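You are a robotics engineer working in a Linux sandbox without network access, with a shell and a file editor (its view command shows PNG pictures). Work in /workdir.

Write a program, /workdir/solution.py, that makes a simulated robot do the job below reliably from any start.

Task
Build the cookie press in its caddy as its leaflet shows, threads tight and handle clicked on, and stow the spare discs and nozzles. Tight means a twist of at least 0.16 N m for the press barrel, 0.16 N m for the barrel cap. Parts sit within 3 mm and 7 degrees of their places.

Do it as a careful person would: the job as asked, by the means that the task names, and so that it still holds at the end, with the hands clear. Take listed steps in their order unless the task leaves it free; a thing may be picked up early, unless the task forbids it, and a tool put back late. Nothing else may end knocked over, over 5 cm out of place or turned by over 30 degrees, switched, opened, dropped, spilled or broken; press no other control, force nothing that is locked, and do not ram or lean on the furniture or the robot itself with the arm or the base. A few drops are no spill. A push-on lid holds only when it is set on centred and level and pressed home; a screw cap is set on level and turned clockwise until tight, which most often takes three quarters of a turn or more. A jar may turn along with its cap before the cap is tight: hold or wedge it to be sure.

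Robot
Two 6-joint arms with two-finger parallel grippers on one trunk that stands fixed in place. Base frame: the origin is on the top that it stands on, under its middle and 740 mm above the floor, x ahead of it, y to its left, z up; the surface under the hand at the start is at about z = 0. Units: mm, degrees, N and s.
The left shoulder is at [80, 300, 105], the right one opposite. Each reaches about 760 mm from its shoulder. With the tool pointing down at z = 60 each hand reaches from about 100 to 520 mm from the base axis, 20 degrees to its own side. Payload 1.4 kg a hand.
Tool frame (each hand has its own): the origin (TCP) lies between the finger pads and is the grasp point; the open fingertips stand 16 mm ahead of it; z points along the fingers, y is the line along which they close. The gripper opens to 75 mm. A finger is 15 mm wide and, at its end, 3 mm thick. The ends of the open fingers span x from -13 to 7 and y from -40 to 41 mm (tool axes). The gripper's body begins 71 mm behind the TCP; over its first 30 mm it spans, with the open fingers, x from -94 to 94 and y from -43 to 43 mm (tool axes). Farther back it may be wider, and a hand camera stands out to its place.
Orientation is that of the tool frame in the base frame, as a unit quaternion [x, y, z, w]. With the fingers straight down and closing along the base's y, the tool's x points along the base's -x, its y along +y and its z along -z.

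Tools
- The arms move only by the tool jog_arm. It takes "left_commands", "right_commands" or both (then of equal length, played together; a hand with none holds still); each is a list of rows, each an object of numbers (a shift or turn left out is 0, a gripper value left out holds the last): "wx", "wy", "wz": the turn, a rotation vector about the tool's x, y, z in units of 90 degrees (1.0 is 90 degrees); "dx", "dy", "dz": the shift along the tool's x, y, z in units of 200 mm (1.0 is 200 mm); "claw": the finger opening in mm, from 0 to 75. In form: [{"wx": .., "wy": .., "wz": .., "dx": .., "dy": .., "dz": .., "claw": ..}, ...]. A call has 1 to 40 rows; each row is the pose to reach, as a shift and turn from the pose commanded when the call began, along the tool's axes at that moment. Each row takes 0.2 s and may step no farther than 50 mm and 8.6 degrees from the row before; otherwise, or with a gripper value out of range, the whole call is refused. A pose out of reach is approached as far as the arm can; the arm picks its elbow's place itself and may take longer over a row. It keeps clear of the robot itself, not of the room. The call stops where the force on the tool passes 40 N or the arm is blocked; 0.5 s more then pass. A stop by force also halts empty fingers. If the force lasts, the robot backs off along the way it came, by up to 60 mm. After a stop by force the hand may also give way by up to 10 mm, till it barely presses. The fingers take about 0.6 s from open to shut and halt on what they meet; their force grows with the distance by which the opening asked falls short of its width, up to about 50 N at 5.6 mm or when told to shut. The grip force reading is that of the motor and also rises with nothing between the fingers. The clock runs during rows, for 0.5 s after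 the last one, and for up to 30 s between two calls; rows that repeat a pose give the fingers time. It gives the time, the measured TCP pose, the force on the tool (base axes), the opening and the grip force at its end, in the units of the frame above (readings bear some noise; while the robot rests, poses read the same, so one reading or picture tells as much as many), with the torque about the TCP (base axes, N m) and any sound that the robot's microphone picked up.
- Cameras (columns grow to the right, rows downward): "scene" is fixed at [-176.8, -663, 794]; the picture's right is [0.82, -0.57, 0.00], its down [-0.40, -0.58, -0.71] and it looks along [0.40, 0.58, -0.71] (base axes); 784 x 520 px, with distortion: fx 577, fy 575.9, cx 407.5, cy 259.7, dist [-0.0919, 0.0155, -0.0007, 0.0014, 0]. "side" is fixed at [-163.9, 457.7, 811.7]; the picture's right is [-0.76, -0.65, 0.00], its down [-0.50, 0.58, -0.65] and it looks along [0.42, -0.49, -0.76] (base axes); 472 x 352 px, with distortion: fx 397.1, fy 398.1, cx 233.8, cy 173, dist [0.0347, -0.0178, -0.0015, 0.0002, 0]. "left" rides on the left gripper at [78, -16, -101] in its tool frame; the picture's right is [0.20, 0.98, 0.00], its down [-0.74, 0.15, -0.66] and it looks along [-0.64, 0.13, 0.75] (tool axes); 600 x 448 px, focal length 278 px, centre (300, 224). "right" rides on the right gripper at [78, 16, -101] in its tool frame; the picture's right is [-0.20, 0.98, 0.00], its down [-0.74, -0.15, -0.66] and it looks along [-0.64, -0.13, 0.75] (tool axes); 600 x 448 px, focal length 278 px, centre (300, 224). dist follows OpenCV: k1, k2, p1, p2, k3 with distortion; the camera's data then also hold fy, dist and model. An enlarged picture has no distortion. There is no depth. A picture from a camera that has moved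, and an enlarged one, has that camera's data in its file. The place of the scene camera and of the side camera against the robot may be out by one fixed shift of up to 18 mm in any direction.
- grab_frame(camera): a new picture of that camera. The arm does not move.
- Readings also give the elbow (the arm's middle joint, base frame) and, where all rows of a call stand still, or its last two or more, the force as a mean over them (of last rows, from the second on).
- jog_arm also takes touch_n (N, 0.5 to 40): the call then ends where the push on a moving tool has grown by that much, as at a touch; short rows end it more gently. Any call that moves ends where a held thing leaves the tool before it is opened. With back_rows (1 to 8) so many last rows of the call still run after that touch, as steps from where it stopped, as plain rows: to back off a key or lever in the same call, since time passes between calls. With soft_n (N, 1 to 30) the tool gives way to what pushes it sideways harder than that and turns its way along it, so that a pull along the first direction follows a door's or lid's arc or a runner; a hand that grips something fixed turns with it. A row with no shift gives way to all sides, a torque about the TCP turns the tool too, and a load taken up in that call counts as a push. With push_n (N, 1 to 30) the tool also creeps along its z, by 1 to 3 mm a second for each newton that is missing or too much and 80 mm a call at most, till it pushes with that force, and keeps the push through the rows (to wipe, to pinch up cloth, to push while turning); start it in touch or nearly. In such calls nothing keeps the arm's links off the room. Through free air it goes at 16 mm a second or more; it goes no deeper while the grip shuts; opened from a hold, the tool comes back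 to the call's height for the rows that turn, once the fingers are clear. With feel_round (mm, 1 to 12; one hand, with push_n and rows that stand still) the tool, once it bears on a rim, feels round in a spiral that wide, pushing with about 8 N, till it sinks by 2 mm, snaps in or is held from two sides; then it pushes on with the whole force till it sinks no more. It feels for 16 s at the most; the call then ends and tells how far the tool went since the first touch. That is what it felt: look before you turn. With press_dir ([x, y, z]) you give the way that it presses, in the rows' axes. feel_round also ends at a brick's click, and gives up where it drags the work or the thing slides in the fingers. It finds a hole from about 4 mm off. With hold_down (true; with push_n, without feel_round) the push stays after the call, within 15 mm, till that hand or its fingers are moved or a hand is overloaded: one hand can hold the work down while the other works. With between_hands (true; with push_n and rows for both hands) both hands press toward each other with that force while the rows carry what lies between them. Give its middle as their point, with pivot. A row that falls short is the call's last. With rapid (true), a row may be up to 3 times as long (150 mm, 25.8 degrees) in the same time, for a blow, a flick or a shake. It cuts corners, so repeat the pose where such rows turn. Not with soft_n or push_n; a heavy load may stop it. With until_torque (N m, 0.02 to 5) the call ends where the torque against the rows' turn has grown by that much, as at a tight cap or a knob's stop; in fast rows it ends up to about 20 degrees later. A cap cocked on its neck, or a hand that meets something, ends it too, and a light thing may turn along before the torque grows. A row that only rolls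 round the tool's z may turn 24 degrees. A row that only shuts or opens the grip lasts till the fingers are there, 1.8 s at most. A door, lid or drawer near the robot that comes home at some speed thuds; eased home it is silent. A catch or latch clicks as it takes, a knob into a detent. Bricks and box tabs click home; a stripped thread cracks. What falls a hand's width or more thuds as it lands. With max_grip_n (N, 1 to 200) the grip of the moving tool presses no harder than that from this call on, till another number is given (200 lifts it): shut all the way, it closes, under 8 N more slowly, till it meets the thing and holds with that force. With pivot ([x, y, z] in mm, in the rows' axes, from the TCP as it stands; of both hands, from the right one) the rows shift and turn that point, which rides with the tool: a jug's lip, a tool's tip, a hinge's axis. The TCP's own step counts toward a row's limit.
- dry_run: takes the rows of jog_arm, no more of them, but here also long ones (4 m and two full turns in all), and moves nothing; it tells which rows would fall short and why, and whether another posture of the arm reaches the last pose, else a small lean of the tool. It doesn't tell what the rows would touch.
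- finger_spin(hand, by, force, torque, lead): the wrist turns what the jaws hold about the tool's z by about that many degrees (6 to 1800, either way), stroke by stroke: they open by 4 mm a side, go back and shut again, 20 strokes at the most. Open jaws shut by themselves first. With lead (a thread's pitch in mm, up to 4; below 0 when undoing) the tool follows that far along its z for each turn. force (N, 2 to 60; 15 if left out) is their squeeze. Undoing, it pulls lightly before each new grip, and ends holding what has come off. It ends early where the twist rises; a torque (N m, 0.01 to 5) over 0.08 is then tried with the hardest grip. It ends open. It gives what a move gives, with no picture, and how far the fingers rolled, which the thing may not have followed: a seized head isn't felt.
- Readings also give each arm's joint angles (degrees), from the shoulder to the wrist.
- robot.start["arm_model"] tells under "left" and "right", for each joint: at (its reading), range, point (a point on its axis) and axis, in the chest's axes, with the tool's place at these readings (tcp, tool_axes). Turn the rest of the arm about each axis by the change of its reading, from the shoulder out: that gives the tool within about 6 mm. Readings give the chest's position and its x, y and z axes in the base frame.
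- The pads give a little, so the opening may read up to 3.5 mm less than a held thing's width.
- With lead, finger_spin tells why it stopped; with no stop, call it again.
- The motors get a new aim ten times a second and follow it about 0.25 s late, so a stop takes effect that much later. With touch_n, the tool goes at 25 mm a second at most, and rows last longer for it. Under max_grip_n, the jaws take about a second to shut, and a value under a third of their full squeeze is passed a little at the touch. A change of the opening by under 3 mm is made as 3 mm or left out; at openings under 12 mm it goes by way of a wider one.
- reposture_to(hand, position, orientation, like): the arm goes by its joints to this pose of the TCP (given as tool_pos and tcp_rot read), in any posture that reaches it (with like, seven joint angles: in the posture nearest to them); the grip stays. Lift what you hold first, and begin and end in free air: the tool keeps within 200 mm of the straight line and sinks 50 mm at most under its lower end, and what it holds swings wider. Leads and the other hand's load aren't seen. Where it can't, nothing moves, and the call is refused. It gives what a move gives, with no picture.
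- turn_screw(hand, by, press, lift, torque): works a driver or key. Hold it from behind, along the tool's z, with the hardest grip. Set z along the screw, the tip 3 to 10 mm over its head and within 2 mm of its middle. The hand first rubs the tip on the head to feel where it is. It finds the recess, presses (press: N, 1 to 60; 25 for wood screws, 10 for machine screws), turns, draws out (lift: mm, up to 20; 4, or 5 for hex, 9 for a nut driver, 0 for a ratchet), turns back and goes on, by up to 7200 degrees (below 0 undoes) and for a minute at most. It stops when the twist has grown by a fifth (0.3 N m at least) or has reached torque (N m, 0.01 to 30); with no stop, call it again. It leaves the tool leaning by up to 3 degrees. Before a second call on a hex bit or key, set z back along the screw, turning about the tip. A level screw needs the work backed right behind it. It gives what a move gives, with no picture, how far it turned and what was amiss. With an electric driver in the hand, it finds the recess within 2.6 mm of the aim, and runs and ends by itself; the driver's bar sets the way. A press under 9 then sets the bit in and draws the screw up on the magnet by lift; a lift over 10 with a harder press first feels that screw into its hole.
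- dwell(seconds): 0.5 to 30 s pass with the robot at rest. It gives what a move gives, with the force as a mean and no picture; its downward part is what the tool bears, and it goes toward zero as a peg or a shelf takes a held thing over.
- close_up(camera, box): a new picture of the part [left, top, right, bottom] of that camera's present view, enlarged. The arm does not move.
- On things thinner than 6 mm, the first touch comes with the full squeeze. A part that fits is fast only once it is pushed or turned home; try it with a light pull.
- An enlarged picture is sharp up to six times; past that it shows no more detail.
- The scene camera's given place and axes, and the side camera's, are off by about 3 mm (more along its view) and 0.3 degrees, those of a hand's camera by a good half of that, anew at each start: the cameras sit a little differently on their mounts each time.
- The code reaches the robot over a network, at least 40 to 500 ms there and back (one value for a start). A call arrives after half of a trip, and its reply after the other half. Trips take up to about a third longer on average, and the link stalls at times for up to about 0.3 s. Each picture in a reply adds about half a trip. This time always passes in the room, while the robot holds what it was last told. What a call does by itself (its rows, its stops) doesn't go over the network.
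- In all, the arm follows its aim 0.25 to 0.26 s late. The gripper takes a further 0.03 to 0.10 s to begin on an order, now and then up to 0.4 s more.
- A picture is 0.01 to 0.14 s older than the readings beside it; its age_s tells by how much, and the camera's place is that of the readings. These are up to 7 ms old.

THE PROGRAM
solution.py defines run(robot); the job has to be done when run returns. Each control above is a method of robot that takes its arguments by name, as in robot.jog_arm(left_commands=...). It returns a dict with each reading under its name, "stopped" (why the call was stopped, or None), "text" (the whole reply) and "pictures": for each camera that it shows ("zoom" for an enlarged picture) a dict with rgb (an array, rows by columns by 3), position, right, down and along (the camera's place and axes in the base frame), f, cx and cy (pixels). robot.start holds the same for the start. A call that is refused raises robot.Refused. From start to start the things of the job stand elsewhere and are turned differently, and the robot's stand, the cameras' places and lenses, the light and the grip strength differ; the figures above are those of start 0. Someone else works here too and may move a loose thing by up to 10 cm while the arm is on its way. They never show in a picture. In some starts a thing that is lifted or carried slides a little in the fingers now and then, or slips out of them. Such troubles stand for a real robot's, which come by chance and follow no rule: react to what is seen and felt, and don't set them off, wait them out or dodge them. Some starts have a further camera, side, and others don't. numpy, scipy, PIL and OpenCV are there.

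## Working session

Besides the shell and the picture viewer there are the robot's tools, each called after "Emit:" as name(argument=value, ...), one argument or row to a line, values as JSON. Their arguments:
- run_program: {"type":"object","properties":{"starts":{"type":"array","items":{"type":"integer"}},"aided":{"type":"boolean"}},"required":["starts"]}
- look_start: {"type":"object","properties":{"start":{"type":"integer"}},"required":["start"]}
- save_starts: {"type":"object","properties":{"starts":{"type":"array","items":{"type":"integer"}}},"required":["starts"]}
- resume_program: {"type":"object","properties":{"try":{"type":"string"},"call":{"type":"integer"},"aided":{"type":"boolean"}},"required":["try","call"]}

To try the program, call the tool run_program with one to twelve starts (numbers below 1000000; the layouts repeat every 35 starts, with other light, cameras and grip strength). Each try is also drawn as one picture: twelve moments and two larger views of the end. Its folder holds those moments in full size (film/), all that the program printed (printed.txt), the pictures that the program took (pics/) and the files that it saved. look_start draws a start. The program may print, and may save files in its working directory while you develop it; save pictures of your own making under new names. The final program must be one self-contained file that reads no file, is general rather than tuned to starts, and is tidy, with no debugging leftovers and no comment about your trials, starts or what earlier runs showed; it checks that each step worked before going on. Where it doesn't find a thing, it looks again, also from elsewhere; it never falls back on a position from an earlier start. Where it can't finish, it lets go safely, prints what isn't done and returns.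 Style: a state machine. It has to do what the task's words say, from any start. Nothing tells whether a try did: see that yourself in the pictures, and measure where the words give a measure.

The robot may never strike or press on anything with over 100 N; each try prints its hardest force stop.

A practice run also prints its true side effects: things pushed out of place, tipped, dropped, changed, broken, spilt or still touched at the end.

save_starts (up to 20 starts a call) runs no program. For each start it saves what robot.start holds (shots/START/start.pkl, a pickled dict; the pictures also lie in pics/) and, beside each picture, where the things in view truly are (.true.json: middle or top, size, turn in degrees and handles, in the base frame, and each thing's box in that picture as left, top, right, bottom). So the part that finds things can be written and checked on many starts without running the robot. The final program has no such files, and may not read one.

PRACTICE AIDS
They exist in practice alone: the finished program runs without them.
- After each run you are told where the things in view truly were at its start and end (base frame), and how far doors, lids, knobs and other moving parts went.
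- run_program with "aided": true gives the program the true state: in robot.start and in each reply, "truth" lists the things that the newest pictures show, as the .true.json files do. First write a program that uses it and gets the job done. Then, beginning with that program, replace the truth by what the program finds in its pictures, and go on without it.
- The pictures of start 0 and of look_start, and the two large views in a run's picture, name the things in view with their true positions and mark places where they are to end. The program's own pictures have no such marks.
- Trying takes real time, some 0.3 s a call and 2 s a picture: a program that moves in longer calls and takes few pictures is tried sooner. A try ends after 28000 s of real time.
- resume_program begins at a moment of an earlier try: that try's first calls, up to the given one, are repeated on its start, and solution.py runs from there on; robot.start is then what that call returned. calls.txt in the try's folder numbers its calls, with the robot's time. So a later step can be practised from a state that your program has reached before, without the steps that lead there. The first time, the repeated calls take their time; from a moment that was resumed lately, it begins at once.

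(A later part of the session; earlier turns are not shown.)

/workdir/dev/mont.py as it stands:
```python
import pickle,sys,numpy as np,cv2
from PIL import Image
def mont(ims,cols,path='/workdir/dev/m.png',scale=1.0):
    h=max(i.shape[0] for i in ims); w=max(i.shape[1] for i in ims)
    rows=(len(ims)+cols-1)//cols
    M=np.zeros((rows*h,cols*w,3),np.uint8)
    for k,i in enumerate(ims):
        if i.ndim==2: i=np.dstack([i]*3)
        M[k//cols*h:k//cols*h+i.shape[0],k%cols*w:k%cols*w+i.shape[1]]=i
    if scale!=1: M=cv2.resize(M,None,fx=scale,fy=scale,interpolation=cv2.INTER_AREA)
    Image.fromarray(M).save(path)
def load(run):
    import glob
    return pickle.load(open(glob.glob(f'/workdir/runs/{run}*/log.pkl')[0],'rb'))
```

```bash
cd /workdir; cat src/f_plan.py src/g_sight.py dev/trace.py dev/ck.py
```

```text
# ---------------------------------------------------------------- planning a transfer

Stance = namedtuple('Stance', 'cost place rise')
Transfer = namedtuple('Transfer', 'cost arm grip source target final')


def wide_opening(grip):
    return min(max(grip.width + 24, 40 if grip.width > 5 else 26), 75)


def loose_opening(grip):
    return grip.width + 11


def raised(pose, rise):
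    return shift(z=rise) @ pose


def swung(pose, centre, angle):
    """The pose, turned about the vertical through a point."""
    return shift(*centre) @ turn(Z, angle) @ shift(*-centre) @ pose


def likenesses(thing, pose):
    """The poses in which the thing looks and sits the same."""
    poses = pose @ turn(Z, thing.kind.spins)
    return np.concatenate([poses, poses @ FLIP]) if thing.kind.shape.low[Z] < 0 else poses


def stances(world, arm, thing, pose, grips, opening, lift):
    """For each numbered grip the best way to hold the thing at that pose, coming and going straight down and up."""
    places = likenesses(thing, pose)
    obstacles = world.obstacles([thing]) + [(thing.shape, pose)]
    top = carry(pose, thing.kind.skin)[:, Z].max()
    found = {}
    for number, grip in grips.items():
        tools = places @ grip.pose
        rises = np.maximum(top + 16 - carry(tools, [[-6.5, 0, 16], [7, 0, 16]])[..., Z].min(1), lift)
        angles = arm.solve(raised(tools[:, None], rises[:, None] * [0, 0.3, 0.65, 1]))
        room = joint_room(angles).min(1)
        slant = angle_between(tools[:, :3, Z], np.array([0, 0, -1]))
        able = np.flatnonzero((room > 2) & (slant < 75) & (np.ptp(angles, axis=1).max(1) < 70))
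        if not len(able):
            continue
        gap = world.clearance(arm, angles[able].reshape(-1, 6), opening(grip), obstacles).reshape(-1, 4)
        cost = (4 * np.maximum(7 - room[able], 0) + 3 * np.maximum(3 - gap[:, 0], 0) + 0.5 * np.maximum(12 - gap[:, 3], 0)
                + 0.15 * slant[able] + np.abs(angles[able, 0] - [0, 10, 0, 0, 90, 0]) @ [0.03, 0.12, 0, 0, 0.1, 0.04])
        cost[gap.min(1) < 0] = np.inf
        if np.isfinite(cost.min()):
            best = able[cost.argmin()]
            found[number] = Stance(cost.min(), places[best], rises[best])
    return found


def swing_range(world, arm, thing, tool, centre, opening):
    """How far the hand can swing either way about the vertical through the centre."""
    turns = np.arange(-100, 101, 5)
    angles = arm.solve(swung(tool, centre, turns))
    free = joint_room(angles) > 4
    free[free] = world.clearance(arm, angles[free], opening, world.obstacles([thing])) > 0 if free.any() else []
    return turns[(turns < 0) & ~free].max(initial=-105) + 5, turns[(turns > 0) & ~free].min(initial=105) - 5


def free_spots(world, thing, near):
    """Open places on the table, those on the way between the near points first."""
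    others = world.obstacles([thing])
    ys = [pose[Y, 3] for _, pose in world.obstacles()]
    spots = grid(np.arange(130, 480, 35.0), np.arange(min(ys) - 40, max(ys) + 40, 35.0), [8.0])
    gap = np.min([world.furniture.distance(spots + [0, 0, 25]) - 25]
                 + [shape.distance(carry(invert(pose), spots)) for shape, pose in others], 0) - thing.shape.high[X]
    reach = np.min([np.abs(length(spots[:, :2] - [60, arm.side * 300]) - 300) for arm in world.arms], 0)
    cost = sum(length(spots - point) for point in near) + 5 * np.maximum(80 - gap, 0) + reach
    return spots[gap > 30][np.argsort(cost[gap > 30])]


def stops_for(world, thing, goal):
    """Poses on the table where the thing could be set down on its way: upright first, then lying too."""
    spots = free_spots(world, thing, [thing.middle, goal[:3, 3]])
    upright, *lying = thing.kind.rests
    for spot in spots[:12]:
        yield shift(*spot[:2]) @ upright
    for number, spot in enumerate(spots[:90:2]):
        for rest in [upright] + lying:
            pose = turn(Z, 137.0 * number) @ rest
            pose = shift(*spot[:2] - carry(pose, [thing.shape.middle])[0, :2]) @ pose
            skin = carry(pose, thing.kind.skin)
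            if all(shape.distance(carry(invert(at), skin)).min() > 25 for shape, at in world.obstacles([thing])):
                yield pose


def plan_transfer(world, thing, step, goal, held=None):
    """The next move of the thing: to its goal, or to a stop where it can be taken anew.

    For a thing in a hand, held is the grip that the hand has on it.
    """
    grips = dict(enumerate(thing.kind.grips + ([held] if held else [])))

    def holds(pose, some, opening, rise):
        return {(arm, number): stance for arm in world.arms
                for number, stance in stances(world, arm, thing, pose, some, opening, rise).items()}

    if held:
        sources = {(thing.base, len(grips) - 1): Stance(0.0, thing.pose, 0.0)}
    else:
        sources = holds(thing.pose, grips, wide_opening, 40)
    fitting = {number: grip for number, grip in grips.items() if step.leans[0] <= grip.lean <= step.leans[1]}
    onward = {}
    for (arm, number), stance in holds(goal, fitting, loose_opening, step.mouth + step.sink + 20).items():
        grip = grips[number]
        cost = stance.cost + grip.cost + step.awkwardness(world, arm, thing, stance.place @ grip.pose, grip)
        if np.isfinite(cost):
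            onward[arm, number] = cost, stance, True
    stops, poses, best, patience = [], stops_for(world, thing, goal), None, 8
    while sources and onward and patience:
        for stop in stops + stops:
            rest = min([stance.cost + onward[hold][0] for hold, stance in stop.items()
                        if hold in onward and grips[hold[1]] is not held], default=np.inf)
            for hold, stance in stop.items():
                cost = stance.cost + grips[hold[1]].cost + 50 + rest
                if cost < onward.get(hold, [np.inf])[0]:
                    onward[hold] = cost, stance, False
        best = min((Transfer(stance.cost + onward[hold][0], hold[0], grips[hold[1]], stance, *onward[hold][1:])
                    for hold, stance in sources.items() if hold in onward), key=lambda plan: plan.cost, default=None)
        pose = next(poses, None)
        if pose is None or (best and best.final and best.cost < 90):
            break
        stops.append(holds(pose, grips, wide_opening, 40))
        patience -= best is not None
    return best


# ---------------------------------------------------------------- looking about

RESTING = (12, 12, 1.5, 0.5, 0.5, 10)
UNCALIBRATED = (15, 15, 15, 4, 4, 5)
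PEERING = 12.0


def relocate(shape, pose, view, scene, reach=20.0, turns=(0,), leeway=RESTING):
    """Fits a thing that should rest about at that pose."""
    middle, count = carry(pose, [shape.middle])[0], 1 if shape.reach > 90 else 4
    starts = [found for angle in turns for found in slide(shape, swung(pose, middle, angle), view, scene, reach, count)]
    fits = []
    for best in peaks(np.array([score for score, _ in starts]), np.array([start[:3, 3] for _, start in starts]), 2, count):
        start = starts[best][1]
        ray = carry(start, [shape.middle])[0] - view.eye
        if ray[Z] < -0.3 * length(ray):
            start = shift(*ray * (pose[Z, 3] - start[Z, 3]) / ray[Z]) @ start
        fits.append(align(shape, start, [view], scene, raised(start, pose[Z, 3] - start[Z, 3]), leeway))
    return max(fits, key=lambda fit: fit.match)


def levelled(seen, rest):
    """The rest pose, moved over the table to where the thing is seen."""
    spin = (seen[:3, :3] @ rest[:3, :3].T)[:2, :2]
    pose = turn(Z, np.degrees(np.arctan2(spin[1, 0] - spin[0, 1], np.trace(spin)))) @ rest
    pose[:2, 3] = seen[:2, 3]
    return pose


class Lookout:
    """Postures from which an arm's camera can look at the table."""

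    def __init__(self, world, arm):
        self.world, self.arm, self.visited = world, arm, []
        angles = world.random.uniform([-115, -45, 45, 35, 40, -100], [115, 50, 140, 83, 140, 100], (14000, 6))
        tools = chain(arm.side, angles)[:, 5]
        self.angles = angles[(tools[:, Z, 3] > 110) & (tools[:, Z, 3] < 400) & (tools[:, Z, Z] < -0.35)]
        self.view = Overview(arm.picture, arm.lens, [(fingers_shape(PEERING), np.eye(4))], np.zeros((0, 3)), np.zeros(0))

    def sharpness(self, points, angles=None):
        """For each posture and point: 0 if the point is out of sight, and nearer 1 the better it is seen."""
        tools = self.arm.tool(self.angles if angles is None else angles)
        pixels = self.view.project(carry(invert(tools), points))
        sight = points - (tools @ self.arm.lens)[:, None, :3, 3]
        steep = -sight[..., Z] / length(sight)
        shown = self.view.holds(pixels, 25) & self.view.shows(pixels)
        return shown * np.clip(2.5 * steep - 0.4, 0, 1) * np.minimum(300 / length(sight), 1)

    def novelty(self):
        """Nearer 1 the more a posture differs from those visited lately."""
        visited = np.reshape(self.visited[-8:], (-1, 6))
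        return length((self.angles[:, None] - visited) * [1, 1, 1, 1, 1, 0.5]).min(1, initial=70) / 70

    def go(self, merit):
        """Moves to the best posture that can be reached; tells whether there was one."""
        arm, world = self.arm, self.world
        merit = merit - 1e-4 * merit.max() * length((self.angles - arm.angles) * World.JOINT_LEVERS)
        for batch in np.array_split(np.argsort(-merit), len(merit) // 200)[:15]:
            batch = batch[merit[batch] > 0]
            if not len(batch):
                break
            for best in batch[world.clearance(arm, self.angles[batch], 75, world.obstacles()) > 12][:3]:
                try:
                    world.travel(arm, self.angles[best], None if arm.load else PEERING)
                except NoWay:
                    continue
                self.visited.append(self.angles[best])
                return True
        return False

    def face(self, points):
        return self.go(self.sharpness(points).mean(1) * self.novelty())


class Survey:
    """Looks over the table with the hands' cameras, to find things and to chart what else stands there."""

    PLACES = grid(np.arange(-20, 660, 35.0), np.arange(-900, 720, 35.0), [0.0])

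    def __init__(self, world):
        self.world, self.views, self.stand = world, [], [(stand_shape(), np.eye(4))]
        self.lookouts = {arm: Lookout(world, arm) for arm in world.arms}

    def overview(self, arm):
        picture, pose = arm.photo()
        balls, radii = [], []
        for other in self.world.arms:
            big = (other.spheres[:, 4] > 10) & ((other.spheres[:, 0] < 5) | (other is not arm))
            balls.append(other.body(other.links(other.angles), other.opening)[big])
            radii.append(other.spheres[big, 4] + 5)
        hand = [arm.fingers()] + [(thing.shape, thing.pose) for thing in self.world.riders(arm)]
        return Overview(picture, pose, hand, np.vstack(balls), np.concatenate(radii))

    def tour(self, interest, stops):
        """Goes to the lookouts that show most of the places of interest, and yields each arm and its view."""
        prospects = {arm: np.minimum(lookout.sharpness(self.PLACES), 0.6) for arm, lookout in self.lookouts.items()}
        seen = np.zeros(len(self.PLACES))
        for _ in range(stops):
            gains = {arm: np.maximum(prospect - seen, 0) @ interest * np.minimum(2 * self.lookouts[arm].novelty(), 1)
                     for arm, prospect in prospects.items()}
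            able = (arm for arm in sorted(gains, key=lambda arm: -gains[arm].max())
                    if gains[arm].max() > 0.012 * interest.sum() and self.lookouts[arm].go(gains[arm]))
            arm = next(able, None)
            if arm is None:
                return
            view = self.overview(arm)
            yield arm, view
            sharp = self.lookouts[arm].sharpness(self.PLACES, arm.angles[None])[0]
            seen = np.maximum(seen, sharp * view.shows(view.project(self.PLACES)))

    def nearness(self, points, reach):
        return np.exp(-(length(self.PLACES[:, None, :2] - np.array(points)[:, :2]).min(1) / reach) ** 2)

    def search(self, wanted, interest, stops, leeway=RESTING):
        for arm, view in self.tour(interest, stops):
            self.views.append(view)
            for name in dict.fromkeys(thing.name for thing in wanted if not thing.known):
                self.spot(arm, view, [thing for thing in wanted if thing.name == name and not thing.known], leeway)
            if all(thing.known for thing in wanted):
                return

    def spot(self, arm, view, missing, leeway):
        """Looks closely at the likeliest places for missing things of one kind."""
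        world, kind, shape = self.world, missing[0].kind, self.world.whole(missing[0])
        view.explain(world.scene() + self.stand)
        pitch = np.clip(np.median(shape.high - shape.low) / 10, 3, 10)
        table = grid(np.arange(-50, 660, pitch), np.arange(-950, 750, pitch), [0.0])
        table[:, Z] = world.ground(table)
        near_solid, candidates = grown(view.solid, 3), []
        for rest in kind.rests:
            middles = table + [0, 0, carry(rest, [shape.middle])[0, Z]]
            pixels = view.project(middles)
            spots = table[view.shows(pixels) & view.pick(near_solid, pixels) & (length(middles - view.eye) < 620)]
            period = 360 / len(kind.spins) if rest is kind.rests[0] else 360
            scores, poses = view.sweep(shape, rest, spots, np.arange(0, period, np.clip(800 / shape.reach, 6, 20)))
            candidates += [(scores[best], poses[best], period) for best in peaks(scores, spots, 0.5 * shape.reach + 15, 5)
                           if scores[best] > np.interp(shape.reach, [30, 100], [0.25, 0.13])]
        for score, guess, period in sorted(candidates, key=lambda found: -found[0])[:len(missing) + 1]:
            middle = carry(guess, [shape.middle])[0]
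            if not missing or any(length(thing.middle - middle) < 18 for thing in world.things if thing.standing):
                continue
            close = arm.look(box_corners(shape, guess, 15 + 0.15 * shape.reach), 4)
            fit = max((relocate(shape, swung(guess, middle, angle), close, world.scene(arm), 10 + 0.1 * shape.reach,
                                (-5, 0, 5) if period > 15 else (0,), leeway) for angle in np.arange(0, period, 180)), key=lambda fit: fit.match)
            trace('spot', missing[0], close, shape, fit, score=score)
            if fit.match > 0.6:
                missing.pop().put(levelled(fit.pose, guess))

    def chart(self, near=(), stops=0):
        """Brings the furniture up to date, and looks again at what is in doubt near some points."""
        world = self.world
        for view in self.views:
            view.explain(world.scene() + self.stand)
            world.furniture.carve(view)
        self.views = []
        world.furniture.build([(thing.shape, thing.pose) for thing in world.things if thing.standing])
        if stops:
            doubt = world.furniture.distance(self.PLACES + [0, 0, 70]) < 25
            self.views = [view for _, view in self.tour(self.nearness(near, 130) * doubt, stops)]
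            self.chart()


class Calibration:
    """A Kalman filter over both arms' errors and the caddy's place, fed with views of the caddy."""

    def __init__(self, arms, caddy):
        self.arms, self.caddy = arms, caddy
        self.spread = np.diag(np.r_[ERROR_SPREAD, ERROR_SPREAD, 20, 20, 5] ** 2)

    def forget_caddy(self):
        self.spread[-3:] = self.spread[:, -3:] = 0
        self.spread[-3:, -3:] = np.diag([60, 60, 20]) ** 2

    def update(self, arm, view, fit):
        in_camera = invert(view.pose) @ fit.pose
        size = len(ERROR_GUESS)
        first = size * self.arms.index(arm)
        used = np.r_[first:first + size, -3:0]

        def caddy_pose(step):
            return nudge(self.caddy.pose, np.r_[step[-3:-1], 0, 0, 0, step[-1]])

        def miss(step):
            return twist_between(caddy_pose(step), arm.tool(errors=arm.errors + step[first:first + size]) @ arm.lens @ in_camera)

        step = np.zeros(len(self.spread))
        for _ in range(2):
            now, slopes = miss(step), np.zeros((6, len(step)))
            slopes[:, used] = np.transpose([(miss(step + 0.01 * way) - now) * 100 for way in np.eye(len(step))[used]])
            by_joints = slopes[:, first:first + 6] * [0.1, 0.04, 0.04, 0.08, 0.1, 0.1]
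            noise = 4 * fit.spread + by_joints @ by_joints.T + np.diag([0.3, 0.3, 0.3, 0.05, 0.05, 0.05]) ** 2
            weight = invert(slopes @ self.spread @ slopes.T + noise)
            surprise = slopes @ step - now
            gain = self.spread @ slopes.T @ weight
            step = gain @ surprise
        if surprise @ weight @ surprise > 40:
            return False
        self.spread = self.spread - gain @ slopes @ self.spread
        self.caddy.put(caddy_pose(step))
        for other, change in zip(self.arms, step[:-3].reshape(2, -1)):
            other.errors = other.errors + change
        return True



import time
from PIL import Image
np.set_printoptions(suppress=True,linewidth=200,precision=1)
NAMES={'cookie press caddy':'caddy','six-sided foot ring':'ring','plunger':'plunger','icing nozzle':'nozzle','press barrel':'barrel','barrel cap':'cap','plunger handle':'handle','disc drainer':'drainer',**{c+' pattern disc':c for c in('red',*SLOTS)}}
class T: n=0; log=None; robot=None; job=None; C=None; t0=time.time(); saved=0
def say(*a):
    print(T.robot.n,*a,file=T.log,flush=True)
def shot(tag,v,sh,pose,scene):
    im=(255*(np.clip(v.rgb,0,255)/255)**0.7).astype(np.uint8)
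    P,n,e=outline(sh,pose,v,scene)
    if len(P):
        uv,n=v.trace(pose,P,n)
        for p,ok in zip(uv,nearest_edges(v,uv,n,e,0.8)[1]>0.5): cv2.circle(im,tuple((p*8).round().astype(int)),8,(0,255,0) if ok else (255,0,255),-1,cv2.LINE_AA,3)
    cv2.putText(im,f'{T.n} {tag}',(5,18),0,0.6,(0,0,255),2); Image.fromarray(im).save(f'd{T.n:03d}.jpg',quality=85); T.n+=1
def versus(thing,pose):
    tr=(T.robot.last or {}).get('truth') or []; job=T.job
    for t in tr:
        if NAMES.get(t['name'])=='caddy': T.C=shift(*t['centre'][:2])@turn(Z,t['yaw'])
    if T.C is None or not job.caddy.known: return ''
    D=job.caddy.pose@invert(T.C); m=carry(pose,[thing.shape.middle])[0]
    c=[(m-carry(D,[t['centre']])[0],t) for t in tr if NAMES.get(t['name'])==thing.name]
    if not c: return 'no truth'
    d,t=min(c,key=lambda x:length(x[0])); return f"err {d} tilt {t['tilt']} incaddy {carry(invert(T.C),[t['centre']])[0]}"
def dump(kind,thing,v,fit,k):
    job=T.job; pic=dict(T.robot.last['pictures']['zoom']); pic['rgb']=cv2.imencode('.png',pic['rgb'])[1]
    arm=min(job.arms,key=lambda a:length((a.tool()@a.lens)[:3,3]-v.eye))
    pickle.dump(dict(kind=kind,name=thing.name,pic=pic,cam=v.pose,fit=tuple(fit),tool=arm.tool(),opening=arm.opening,truth=T.robot.last.get('truth'),C=T.C,seat=k.get('seat'),
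      things=[(t.name,t.pose if t.known else None,t is thing,t.base.name if t.base else None) for t in job.world.things]),open(f'd{T.n:03d}.pkl','wb'))
def trace(kind,*a,**k):
    if kind=='state':
        job,state=a; T.job=job; say('==',state.__name__,job.step.name,f"t={(T.robot.last or T.robot.start).get('time_s')} real={time.time()-T.t0:.0f}")
        if state.__name__=='approach': p=job.plan; say('   plan',job.thing.name,p.arm.name,'lean',p.grip.lean,'final' if p.final else f'stop {p.target.place[:3,3]}',round(p.cost),'from',p.source.place[:3,3])
        if state.__name__ in('choose','take_stock') and T.robot.n>T.saved and KEEP: T.saved=T.robot.n; slim(job); save_state(job,T.robot,state.__name__+'_'+job.step.name)
    elif kind=='grasp':
        job=a[0]; say('   grasp',job.arm.opening,twist_between(job.tool,job.arm.tool()))
    elif kind=='down':
        job=a[0]; say('   down',a[1],twist_between(job.tool,job.arm.tool()),job.arm.force,job.arm.reading.get('heard') or '')
    elif kind=='stroke':
        job=a[0]; say('   stroke',np.round(a[1:]),'z',round(job.height(),1),'Tz',round(job.arm.torque[2],2),(job.arm.reading['stopped'] or '')[-30:],job.arm.reading.get('heard') or '')
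    else:
        thing,v,sh,fit=a; job=T.job; scene=k.get('scene') or job.world.scene(job.arm if kind in('approach','check','refit') else None,[thing])
        extra=f"score {k['score']:.2f} at {fit.pose[:3,3]}" if 'score' in k else f"off {twist_between(k['seat'],fit.pose)}" if 'seat' in k else f"moved {twist_between(thing.pose,fit.pose)[:3 if kind=='approach' else 6]}"
        say(f'   [{T.n}]',kind,thing.name,f'm={fit.match:.2f}',extra,versus(thing,fit.pose) if thing.name not in('caddy','drainer') else ''); dump(kind,thing,v,fit,k); shot(kind+' '+thing.name,v,sh,fit.pose,scene)
_print=print
def print(*a,**k):
    if 'file' not in k and T.log:
        say('!!',*a)
        if str(a[0]).startswith('CHECK'): return
        r=T.robot.last or {}
        if r.get('stopped'): say('!! stopped:',r['stopped'],r.get('heard'))
    _print(*a,**k)
def slim(job):
    for L in job.survey.lookouts.values():
        for k in('rgb','tones','hues','lattice_rays'): L.view.__dict__.pop(k,None)
    F=job.world.furniture; F.field=np.minimum(F.field,150)
KEEP=True; RESUME=None; UNTIL=None
def run(robot):
    T.robot=robot=Counting(robot); T.log=open('log.txt','w')
    if RESUME:
        job=load_state(RESUME,robot); T.saved=robot.n; state=getattr(job,RESUME.split('ck_')[1].split('_',1)[1].rstrip('*').rsplit('_',1)[0])
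    else: job=Job(robot); state=job.wake
    if UNTIL: UNTIL(job)
    job.run(state); job.report()
import pickle, io, glob
class Counting:
    def __init__(s,robot,n=0): s._r=robot; s.n=n; s.start=robot.start; s.Refused=robot.Refused; s.last=None
    def __getattr__(s,k):
        f=getattr(s._r,k)
        def g(**kw):
            s.n+=1; s.last=f(**kw); return s.last
        return g
def _ids():
    d={id(k):('kind',n) for n,k in KINDS.items()}; d.update({id(k.shape):('shape',n) for n,k in KINDS.items()}); return d
def save_state(obj,robot,tag):
    ids=_ids()
    class Pk(pickle.Pickler):
        def persistent_id(s,o):
            if isinstance(o,Counting): return ('robot',0)
            if isinstance(o,type) and globals().get(o.__name__) is o and o.__module__==Arm.__module__: return ('cls',o.__name__)
            if isinstance(o,np.ndarray) and o.dtype==np.float32 and o.ndim==2 and o.shape[1]==3 and len(o)>100000: return ('places',0)
            return ids.get(id(o))
    import gzip
    with gzip.open(f'ck_{robot.n}_{tag}.pkl','wb',compresslevel=1) as f: Pk(f).dump(obj)
    print('CHECKPOINT',tag,'call',robot.n)
def load_state(path,robot):
    class Un(pickle.Unpickler):
        def persistent_load(s,p):
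            if p[0]=='places': return Furniture().places
            return robot if p[0]=='robot' else globals()[p[1]] if p[0]=='cls' else KINDS[p[1]] if p[0]=='kind' else KINDS[p[1]].shape
    import gzip
    path=glob.glob(path)[0]
    if robot is not None: robot.n=int(path.split('ck_')[1].split('_')[0])
    return Un(gzip.open(path,'rb')).load()
```

```bash
cd /workdir; grep -v -E 'spot|calibrate' runs/022_start4/log.txt | cut -c1-170 | sed -n 1,140p
```

```text
0 == wake green t=0.0 real=1
4 == find_caddy green t=8.2 real=6
28 == take_stock green t=None real=76
28 !! CHECKPOINT take_stock_green call 28
63 == choose green t=None real=171
63 !! CHECKPOINT choose_green call 63
63 == approach green t=None real=171
63    plan green left lean 90 final 10 from [443.9 225.4  26. ]
66    [28] refit drainer m=0.52 moved [-1.6  0.9  0.   0.9 -0.1  0. ] 
66    [29] approach green m=0.50 moved [-0.1 -1.5 -0.4] err [-1.  -0.6 -0.4] tilt 90 incaddy [-212.8  162.4   26. ]
66 !! Setback: the green part is not where it was
66 == recover green t=None real=181
67 == choose green t=159.4 real=182
67 !! CHECKPOINT choose_green call 67
67 == seek green t=159.4 real=182
90 == choose green t=None real=266
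90 !! CHECKPOINT choose_green call 90
90 == seek green t=None real=266
116 == choose green t=None real=371
116 !! CHECKPOINT choose_green call 116
116 == seek green t=None real=371
143 == choose green t=None real=472
143 !! CHECKPOINT choose_green call 143
143 == seek green t=None real=472
169 == choose green t=None real=570
169 !! CHECKPOINT choose_green call 169
169 == approach blue t=None real=570
169    plan blue left lean 90 final 10 from [398.1 287.   26. ]
171    [30] refit drainer m=0.44 moved [-0.2  0.7 -0.3  0.4  0.1  0.1] 
171 !! Setback: the drainer is not where it was
171 == recover blue t=None real=575
172 == choose blue t=502.9 real=577
172 !! CHECKPOINT choose_blue call 172
172 == seek blue t=502.9 real=577
178 == choose blue t=None real=614
178 !! CHECKPOINT choose_blue call 178
178 == approach blue t=None real=614
178    plan blue left lean 90 final 10 from [397.4 287.6  26. ]
180    [33] refit drainer m=0.44 moved [ 0.6  1.  -0.1  0.4  0.2 -0.1] 
180 !! Setback: the drainer is not where it was
180 == recover blue t=None real=622
181 == choose blue t=535.3 real=624
181 !! CHECKPOINT choose_blue call 181
181 == seek blue t=535.3 real=624
208 == choose blue t=None real=775
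208 !! CHECKPOINT choose_blue call 208
208 == seek blue t=None real=775
214 == choose blue t=None real=804
214 !! CHECKPOINT choose_blue call 214
214 == approach blue t=None real=804
214    plan blue left lean 90 final 10 from [399.4 286.3  26. ]
216    [37] refit drainer m=0.45 moved [-1.6  2.1 -0.4  0.4  0.3  0.2] 
216    [38] approach blue m=0.54 moved [-0.2 -1.1 -0.5] err [-0.4  1.3 -0.5] tilt 90 incaddy [-275.1  119.6   26. ]
216 == grasp blue t=None real=813
226    grasp 3.1 [-0.4  0.3 -1.4  0.2  0.1  0. ]
227 == bring blue t=677.8 real=830
229    [39] refit caddy m=0.69 moved [ 0.2 -0.9 -0.3  0.2 -0.1 -0.2] 
229    [40] in hand blue m=0.50 moved [ 0.1 -1.   0.2  0.  -0.1  0. ] err [-0.8 -1.1 -0.5] tilt 90 incaddy [-66.9  23.5  71. ]
229    [41] slid blue m=0.51 moved [  0.2  -1.3  -0.5 -10.   -0.5  -0. ] err [-0.7 -1.4 -1.2] tilt 90 incaddy [-66.9  23.5  71. ]
229 == insert blue t=None real=845
232    [42] refit caddy m=0.63 moved [-0.3 -0.  -0.4  0.2 -0.1  0. ] 
237    down 5.0 [ 0.2  1.   6.7 -0.  -0.1  0.1] [-2.8  3.  -0.1] 
238    down -5.0 [ 0.7 -0.6 -1.  -0.3 -0.3  0. ] [-0.8 -0.1  2.3] 
238 == release blue t=695.0 real=865
241 == check blue t=699.0 real=871
242    [43] refit caddy m=0.61 moved [ 0.5  0.7  0.   0.2 -0.   0.2] 
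242    [44] check blue m=0.42 off [-0.9  2.5  0.7  0.  -0.8  3.8] err [-2.3  0.6  1. ] tilt 90 incaddy [-65.8  25.5  34. ]
242 == choose blue t=None real=872
242 !! CHECKPOINT choose_blue call 242
242 == approach yellow t=None real=873
242    plan yellow left lean 90 final 8 from [397.2 228.4  26. ]
244    [45] refit drainer m=0.58 moved [ 0.3 -0.   0.8  0.  -0.5  0.1] 
244    [46] approach yellow m=0.57 moved [ 0.  -1.3  0.1] err [-1.   1.3  0.1] tilt 90 incaddy [-215.1  117.4   26. ]
244 == grasp yellow t=None real=878
253    grasp 3.1 [-0.1  0.  -0.2  0.1  0.  -0.1]
254 == bring yellow t=714.6 real=897
256    [47] refit caddy m=0.67 moved [-0.4 -1.1  0.3  0.   0.1 -0.2] 
256    [48] in hand yellow m=0.52 moved [-0.4 -1.3  0.1 -0.   0.6 -0.4] err [-1.3  0.2  0.5] tilt 90 incaddy [-119.   -16.8   68. ]
256    [49] slid yellow m=0.49 moved [  0.1  -1.9  -0.9 -15.   -0.4   0.1] err [-0.9 -0.5 -0.6] tilt 90 incaddy [-119.   -16.8   68. ]
256 == insert yellow t=None real=904
261    [50] refit caddy m=0.66 moved [0.1 0.4 0.  0.1 0.1 0.1] 
264    down 5.0 [-0.5 -0.2  3.5  0.3  0.1 -0.1] [ 0.7  0.4 -0.5] 
265    down -5.0 [-0.3 -1.  -0.6  0.2  0.   0. ] [-1.   0.2  7.2] 
265 == release yellow t=726.9 real=925
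268 == check yellow t=730.9 real=932
269    [51] refit caddy m=0.58 moved [ 0.5  0.8 -0.1  0.2  0.   0. ] 
269    [52] check yellow m=0.48 off [-1.3 -1.2  1.   0.1 -2.4  3.2] err [-2.4  0.5  1.2] tilt 92 incaddy [-116.2  -18.9   34. ]
269 == choose yellow t=None real=933
269 !! CHECKPOINT choose_yellow call 269
269 == approach purple t=None real=934
269    plan purple left lean 90 final 10 from [442.9 288.1  26. ]
271    [53] refit drainer m=0.52 moved [-0.3  0.3 -0.   0.6 -0.1  0.1] 
271    [54] approach purple m=0.51 moved [-0.1 -2.2  0.5] err [-1.6  1.4  0.5] tilt 90 incaddy [-272.8  164.5   26. ]
271 == grasp purple t=None real=945
281    grasp 3.1 [-0.6 -0.1 -1.2  0.1  0.2 -0.1]
282 == bring purple t=752.6 real=965
284    [55] refit caddy m=0.59 moved [-0.5 -0.8 -0.1  0.1 -0.1 -0.2] 
284    [56] in hand purple m=0.39 moved [-0.1 -1.  -0.2 -0.   0.2  0. ] err [-0.8 -0.5 -0.2] tilt 90 incaddy [-64.1 -19.7  71. ]
284    [57] slid purple m=0.44 moved [-0.2 -1.1 -0.1 -5.   0.1 -0.1] err [-0.9 -0.5 -0.1] tilt 90 incaddy [-64.1 -19.7  71. ]
284 == insert purple t=None real=983
287    [58] refit caddy m=0.55 moved [-0.4 -0.1 -0.1  0.3 -0.3  0. ] 
290    down 5.0 [-0.4  1.   3.3 -0.2 -0.1 -0.3] [0.9 0.1 0.2] 
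291    down -5.0 [-0.8  0.4 -0.7 -0.2 -0.3 -0.4] [ 1.3 -1.7  6.1] 
291 == release purple t=767.6 real=999
294 == check purple t=771.4 real=1006
295    [59] refit caddy m=0.53 moved [ 0.5  1.  -0.   0.2 -0.3  0.1] 
295    [60] check purple m=0.37 off [ 1.1  2.  -0.9  0.1 -3.7  0.7] err [ 0.6  0.7 -0.8] tilt 90 incaddy [-65.1 -19.6  34. ]
295 == choose purple t=None real=1007
295 !! CHECKPOINT choose_purple call 295
295 == approach nozzle t=None real=1008
295    plan nozzle right lean 0 final 10 from [377.5 -36.5   0. ]
298    [61] approach nozzle m=0.80 moved [-2.9 -0.3  0.1] err [-0.3 -0.6  0.1] tilt 0 incaddy [45.4 83.7 20. ]
298 == grasp nozzle t=None real=1020
307    grasp 20.6 [-0.4  0.5 -2.  -0.2  0.2 -0.2]
308 == bring nozzle t=793.3 real=1038
310    [62] refit caddy m=0.71 moved [-0.8 -0.8 -0.   0.1  0.   0.1] 
310    [63] in hand nozzle m=0.63 moved [-0.1 -0.2 -0.2  0.2  0.1 -0. ] err [-0.2 -0.1  0.1] tilt 0 incaddy [64.4 24.7 87. ]
310 == insert nozzle t=None real=1044
315    [64] refit caddy m=0.67 moved [ 0.6 -0.8 -0.2  0.1  0.3 -0.1] 
317    down 5.0 [-0.4 -0.5  5.  -0.2  0.1  0.2] [-0.4  0.9  1.3] 
318    down -5.0 [-0.1 -0.4  0.5 -0.1  0.   0.2] [1.6 0.3 4.4] 
318 == release nozzle t=804.2 real=1066
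321 == check nozzle t=808.4 real=1075
322    [65] refit caddy m=0.63 moved [-0.  -0.7  0.  -0.   0.3 -0.1] 
322    [66] check nozzle m=0.70 off [-0.4 -0.1  0.3 -0.1  0.2  0. ] err [0.3 0.3 0.2] tilt 0 incaddy [66.3 23.6 34. ]
322 == choose nozzle t=None real=1076
322 !! CHECKPOINT choose_nozzle call 322
322 == approach nozzle t=None real=1077
322    plan nozzle left lean 0 final 18 from [400.  115.4   0. ]
325    [67] approach nozzle m=0.70 moved [-3.3 -1.1  0.1] err [-1.8  2.3  0.1] tilt 0 incaddy [-104.2  112.6   20. ]
325 == grasp nozzle t=None real=1089
335    grasp 20.6 [ 0.9 -0.8 -1.3  0.1  0.1  0.4]
336 == bring nozzle t=830.6 real=1110
338    [68] refit caddy m=0.70 moved [-0.7  1.7 -0.   0.2 -0.4  0.3] 
338    [69] in hand nozzle m=0.63 moved [ 0.8 -0.1 -0.2  0.3  0.6 -0. ] err [ 0.2  0.3 -1.7] tilt 0 incaddy [ 69.  -20.6  90. ]
338 == insert nozzle t=None real=1119
343    [70] refit caddy m=0.69 moved [ 0.9  0.2 -0.1  0.1 -0.1 -0. ] 
347    down 5.0 [0.4 0.2 6.3 0.  0.1 0.1] [-0.6 -0.2  0.1] 
348    down -5.0 [ 0.9 -0.4 -0.9 -0.1  0.1  0.1] [ 0.1 -0.4  2.3] 
348 == release nozzle t=844.4 real=1147
```

```bash
cd /workdir; grep -v -E 'spot|calibrate|CHECKP|== (choose|release|grasp|check|insert|bring)' runs/022_start4/log.txt | cut -c1-170 | awk '$1>=405'; cat dev/dm.py
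```

```text
405    down -5.0 [ 0.5 -0.2  0.1 -0.3 -0.1 -0.2] [ 0.5 -1.2  0.3] 
409    [83] refit caddy m=0.73 moved [ 0.6  0.5 -0.1  0.  -0.7  0. ] 
409    [84] check nozzle m=0.74 off [-0.  -0.3 -1.8  0.4 -0.3  0.2] err [-0.5  0.6 -2.2] tilt 0 incaddy [115. -22.  34.]
409 == approach ring t=None real=1311
409    plan ring left lean 0 final 11 from [137.6  42.6   0. ]
411    [85] approach ring m=0.69 moved [-2.1 -0.9 -0.3] err [-0.3 -0.4 -0.3] tilt 0 incaddy [ -43. -152.   14.]
420    grasp 50.8 [-0.5 -0.8  0.5 -0.1  0.4  0.1]
423    [86] refit caddy m=0.60 moved [ 0.8  1.5 -0.4  0.2 -0.5 -0.1] 
423    [87] in hand ring m=0.36 moved [ 0.2 -0.2  0.5 -0.4 -0.5  0.1] err [-1.2 -0.4 -0.9] tilt 0 incaddy [ 1.1  1.9 61. ]
423    [88] slid ring m=0.38 moved [ -0.9  -1.2   6.6 -19.4 -12.7  -0.3] err [-5.2  3.2  4.1] tilt 0 incaddy [ 1.1  1.9 61. ]
426    [89] refit caddy m=0.55 moved [ 0.  -1.  -0.3 -0.1 -0.4 -0.1] 
431    down 0.0 [ 0.1 -0.4  3.3 -0.3  0.2 -0. ] [ 0.  -0.3 -0.3] 
432    down -5.0 [-0.1 -0.5  0.3 -0.3  0.1 -0. ] [ 0.1 -1.3  3. ] 
436    [90] refit caddy m=0.45 moved [-0.3  0.4 -0.3  0.1 -0.1 -0. ] 
436 !! Setback: the caddy is not where it was
436 == recover ring t=None real=1370
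437 == seek ring t=964.9 real=1372
446 == approach ring t=None real=1414
446    plan ring left lean 0 final 13 from [289.1   6.8  14. ]
448    [92] refit caddy m=0.61 moved [ 0.3 -0.7  0.1  0.3 -0.3  0.1] 
448    [93] approach ring m=0.55 moved [-0.   0.2  0.6] err [-1.1  0.1  0.6] tilt 0 incaddy [ 0.1  1.  28. ]
459    grasp 50.8 [ 0.6 -0.8  0.7 -0.3 -0.1 -0. ]
462    [94] refit caddy m=0.60 moved [ 0.7 -0.3  0.1  0.1 -0.4  0.1] 
462    [95] in hand ring m=0.35 moved [ 0.5 -1.  -0.4 -1.  -0.5  0.1] err [-0.7 -0.  -0. ] tilt 1 incaddy [-1.   0.1 57. ]
462    [96] slid ring m=0.27 moved [ 0.9 -1.9  0.4 -8.4 -5.4 -0.3] err [-1.5  0.9  0.7] tilt 1 incaddy [-1.   0.1 57. ]
465    [97] refit caddy m=0.54 moved [-0.5 -0.1 -0.1 -0.1 -0.3 -0.1] 
470    down 0.0 [-0.  -0.8  2.1 -0.1 -0.1 -0.1] [ 1.5 -0.2  0.2] 
471    down -5.0 [ 0.1 -1.   0.4 -0.4 -0.4 -0.1] [ 1.3 -0.4  1.4] 
475    [98] refit caddy m=0.45 moved [ 0.2  0.8 -0.3  0.2 -0.2  0.1] 
475    [99] check ring m=0.51 off [-0.7  0.4  0.9  0.2  0.6 -0.1] err [-0.6  0.2  0.6] tilt 0 incaddy [-0.  0. 28.]
475 == approach red t=None real=1470
475    plan red left lean 0 final 41 from [347.4 258.9  18. ]
477    [100] refit drainer m=0.60 moved [ 1.9  0.6 -2.   0.2 -0.9  0.2] 
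477    [101] approach red m=0.64 moved [-1.2 -0.2 -1.3] err [ 0.1  0.4 -1.3] tilt 0 incaddy [-249.8   68.2   18. ]
486    grasp 38.1 [-0.5  0.4 -0.9  0.1  0.  -0.1]
489    [102] refit caddy m=0.54 moved [-1.2 -0.5  0.7  0.3 -0.1 -0. ] 
489    [103] in hand red m=0.72 moved [ 0.2  0.   0.8 -0.   0.4 -0. ] err [ 0.9 -0.3 -1.5] tilt 1 incaddy [ 0.1  1.  68. ]
492    [104] refit caddy m=0.53 moved [ 0.5 -0.5  0.3  0.3 -0.2  0. ] 
497    down -1 [ 0.4 -1.4  4.1 -0.2 -0.  -0.1] [ 0.5 -0.3  2.5] 
501    [105] refit caddy m=0.56 moved [-0.6  0.3  0.3  0.3 -0.1 -0. ] 
501    [106] check red m=0.77 off [-0.5 -0.3 -0.5  0.3 -0.5  0. ] err [-0.6  0.5 -0.1] tilt 0 incaddy [ 1.  -0.1 41. ]
501 == approach barrel t=None real=1521
501    plan barrel right lean -60 stop [ 305.  -263.2    0. ] 127 from [ 503.5 -165.7   27.5]
504    [107] approach barrel m=0.76 moved [-1.4  1.1  1.3] err [ 1.4 -0.7  0.9] tilt 93 incaddy [173.7 143.1  25. ]
512    grasp 42.0 [-0.7  0.6 -1.6  0.1  0.2  0.1]
515    [108] in hand barrel m=0.69 moved [ 0.9  0.1 -3.5  0.6  0.1  0. ] err [ 2.  -1.8 -1.8] tilt 2 incaddy [265.6   5.1 133. ]
515 == set_down barrel t=None real=1554
523 == approach barrel t=1105.5 real=1569
523    plan barrel right lean 20 final 26 from [ 305.  -263.2    0. ]
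525    [109] approach barrel m=0.75 moved [ 1.6 -0.1 -1. ] err [ 3.5 -2.1 -1.6] tilt 0 incaddy [267.6   5.   63. ]
535    grasp 41.6 [ 0.4 -0.3  0.9 -0.2 -0.   0.1]
538    [110] refit caddy m=0.62 moved [ 0.8 -1.  -0.1 -0.1 -0.2 -0.1] 
538    [111] in hand barrel m=0.75 moved [-0.5 -0.7  1.5 -1.1  1.1 -0. ] err [ 2.   3.  -1.1] tilt 0 incaddy [  0.9  -1.1 170. ]
541    [112] refit caddy m=0.53 moved [ 0.7 -0.2  0.9  0.1  0.1  0.2] 
543    down 0.5 [-0.6 -0.5  4.3  0.6 -0.5  0.1] [0.8 0.5 3.5] 
543 == screw barrel t=1137.4 real=1602
544    stroke [  0. -89.   0.] z 3.3 Tz 0.07  
550    stroke [100. -89.  89.] z 5.0 Tz 0.06  
556    stroke [100. -89. 279.] z 3.9 Tz 0.06  
562    stroke [100. -89. 468.] z 2.8 Tz 0.11  
567    stroke [100. -26. 657.] z 2.0 Tz 0.08 d pose is now the measured one 
573    stroke [100.  99. 783.] z 1.4 Tz 0.03 d pose is now the measured one 
576 !! Setback: the right arm cannot reach there
576 == recover barrel t=1248.9 real=1785
577 == approach barrel t=1250.1 real=1789
577    plan barrel right lean 20 final 25 from [289.9   4.7  33. ]
579    [113] refit caddy m=0.68 moved [-1.6  1.   0.3  0.   0.2  0. ] 
579    [114] approach barrel m=0.77 moved [ 0.6  0.3 -1.3] err [ 1.   0.5 -0.8] tilt 0 incaddy [-0.  0. 95.]
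590    grasp 41.6 [ 0.3 -0.5 -1.6 -0.2  0.1  0. ]
593    [115] refit caddy m=0.50 moved [ 1.6 -0.8  0.6 -0.2 -0.3 -0.4] 
593    [116] in hand barrel m=0.73 moved [ 0.9 -0.5 -0.2 -1.9  0.8  0. ] err [ 1.9  2.7 -1.2] tilt 1 incaddy [  1.9  -1.1 168. ]
596    [117] refit caddy m=0.53 moved [ 0.7 -0.   1.2  0.3  0.   0.4] 
601    down 0.5 [ 1.   0.9  6.3  0.4 -0.3  0.2] [0.6 0.7 1.8] 
601 == screw barrel t=1284.2 real=1847
602    stroke [  0. -94.   0.] z 4.8 Tz 0.02  
606 !! Setback: the barrel was not gripped again
606 == recover barrel t=1302.1 real=1884
607 == seek barrel t=1303.3 real=1886
644 !! Setback: there is no way to take the barrel part to its place
644 == recover barrel t=None real=2035
646 !! Setback: there is no way to take the barrel part to its place
646 == recover barrel t=None real=2044
648 !! Setback: there is no way to take the barrel part to its place
648 == recover barrel t=None real=2053
650 !! Setback: there is no way to take the barrel part to its place
650 == recover barrel t=None real=2063
653 !! Setback: there is no way to take the barrel part to its place
653 == recover barrel t=None real=2074
655 !! Setback: there is no way to take the barrel part to its place
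655 == recover barrel t=None real=2084
655 == park barrel t=None real=2084
657 !! Not done: green, barrel, plunger, cap, handle
import sys,glob,numpy as np
from PIL import Image
from mont import mont
d=glob.glob(f'/workdir/runs/{sys.argv[1]}*')[0]; ims=[np.array(Image.open(f'{d}/d{int(i):03d}.jpg')) for i in sys.argv[2:]]
mont(ims,3 if len(ims)>4 else 2,scale=0.85 if len(ims)>4 else 1)
```

```bash
cd /workdir/dev; python dm.py 022_start4 28 29 30 37 44 60
```

```text
(no output)
```

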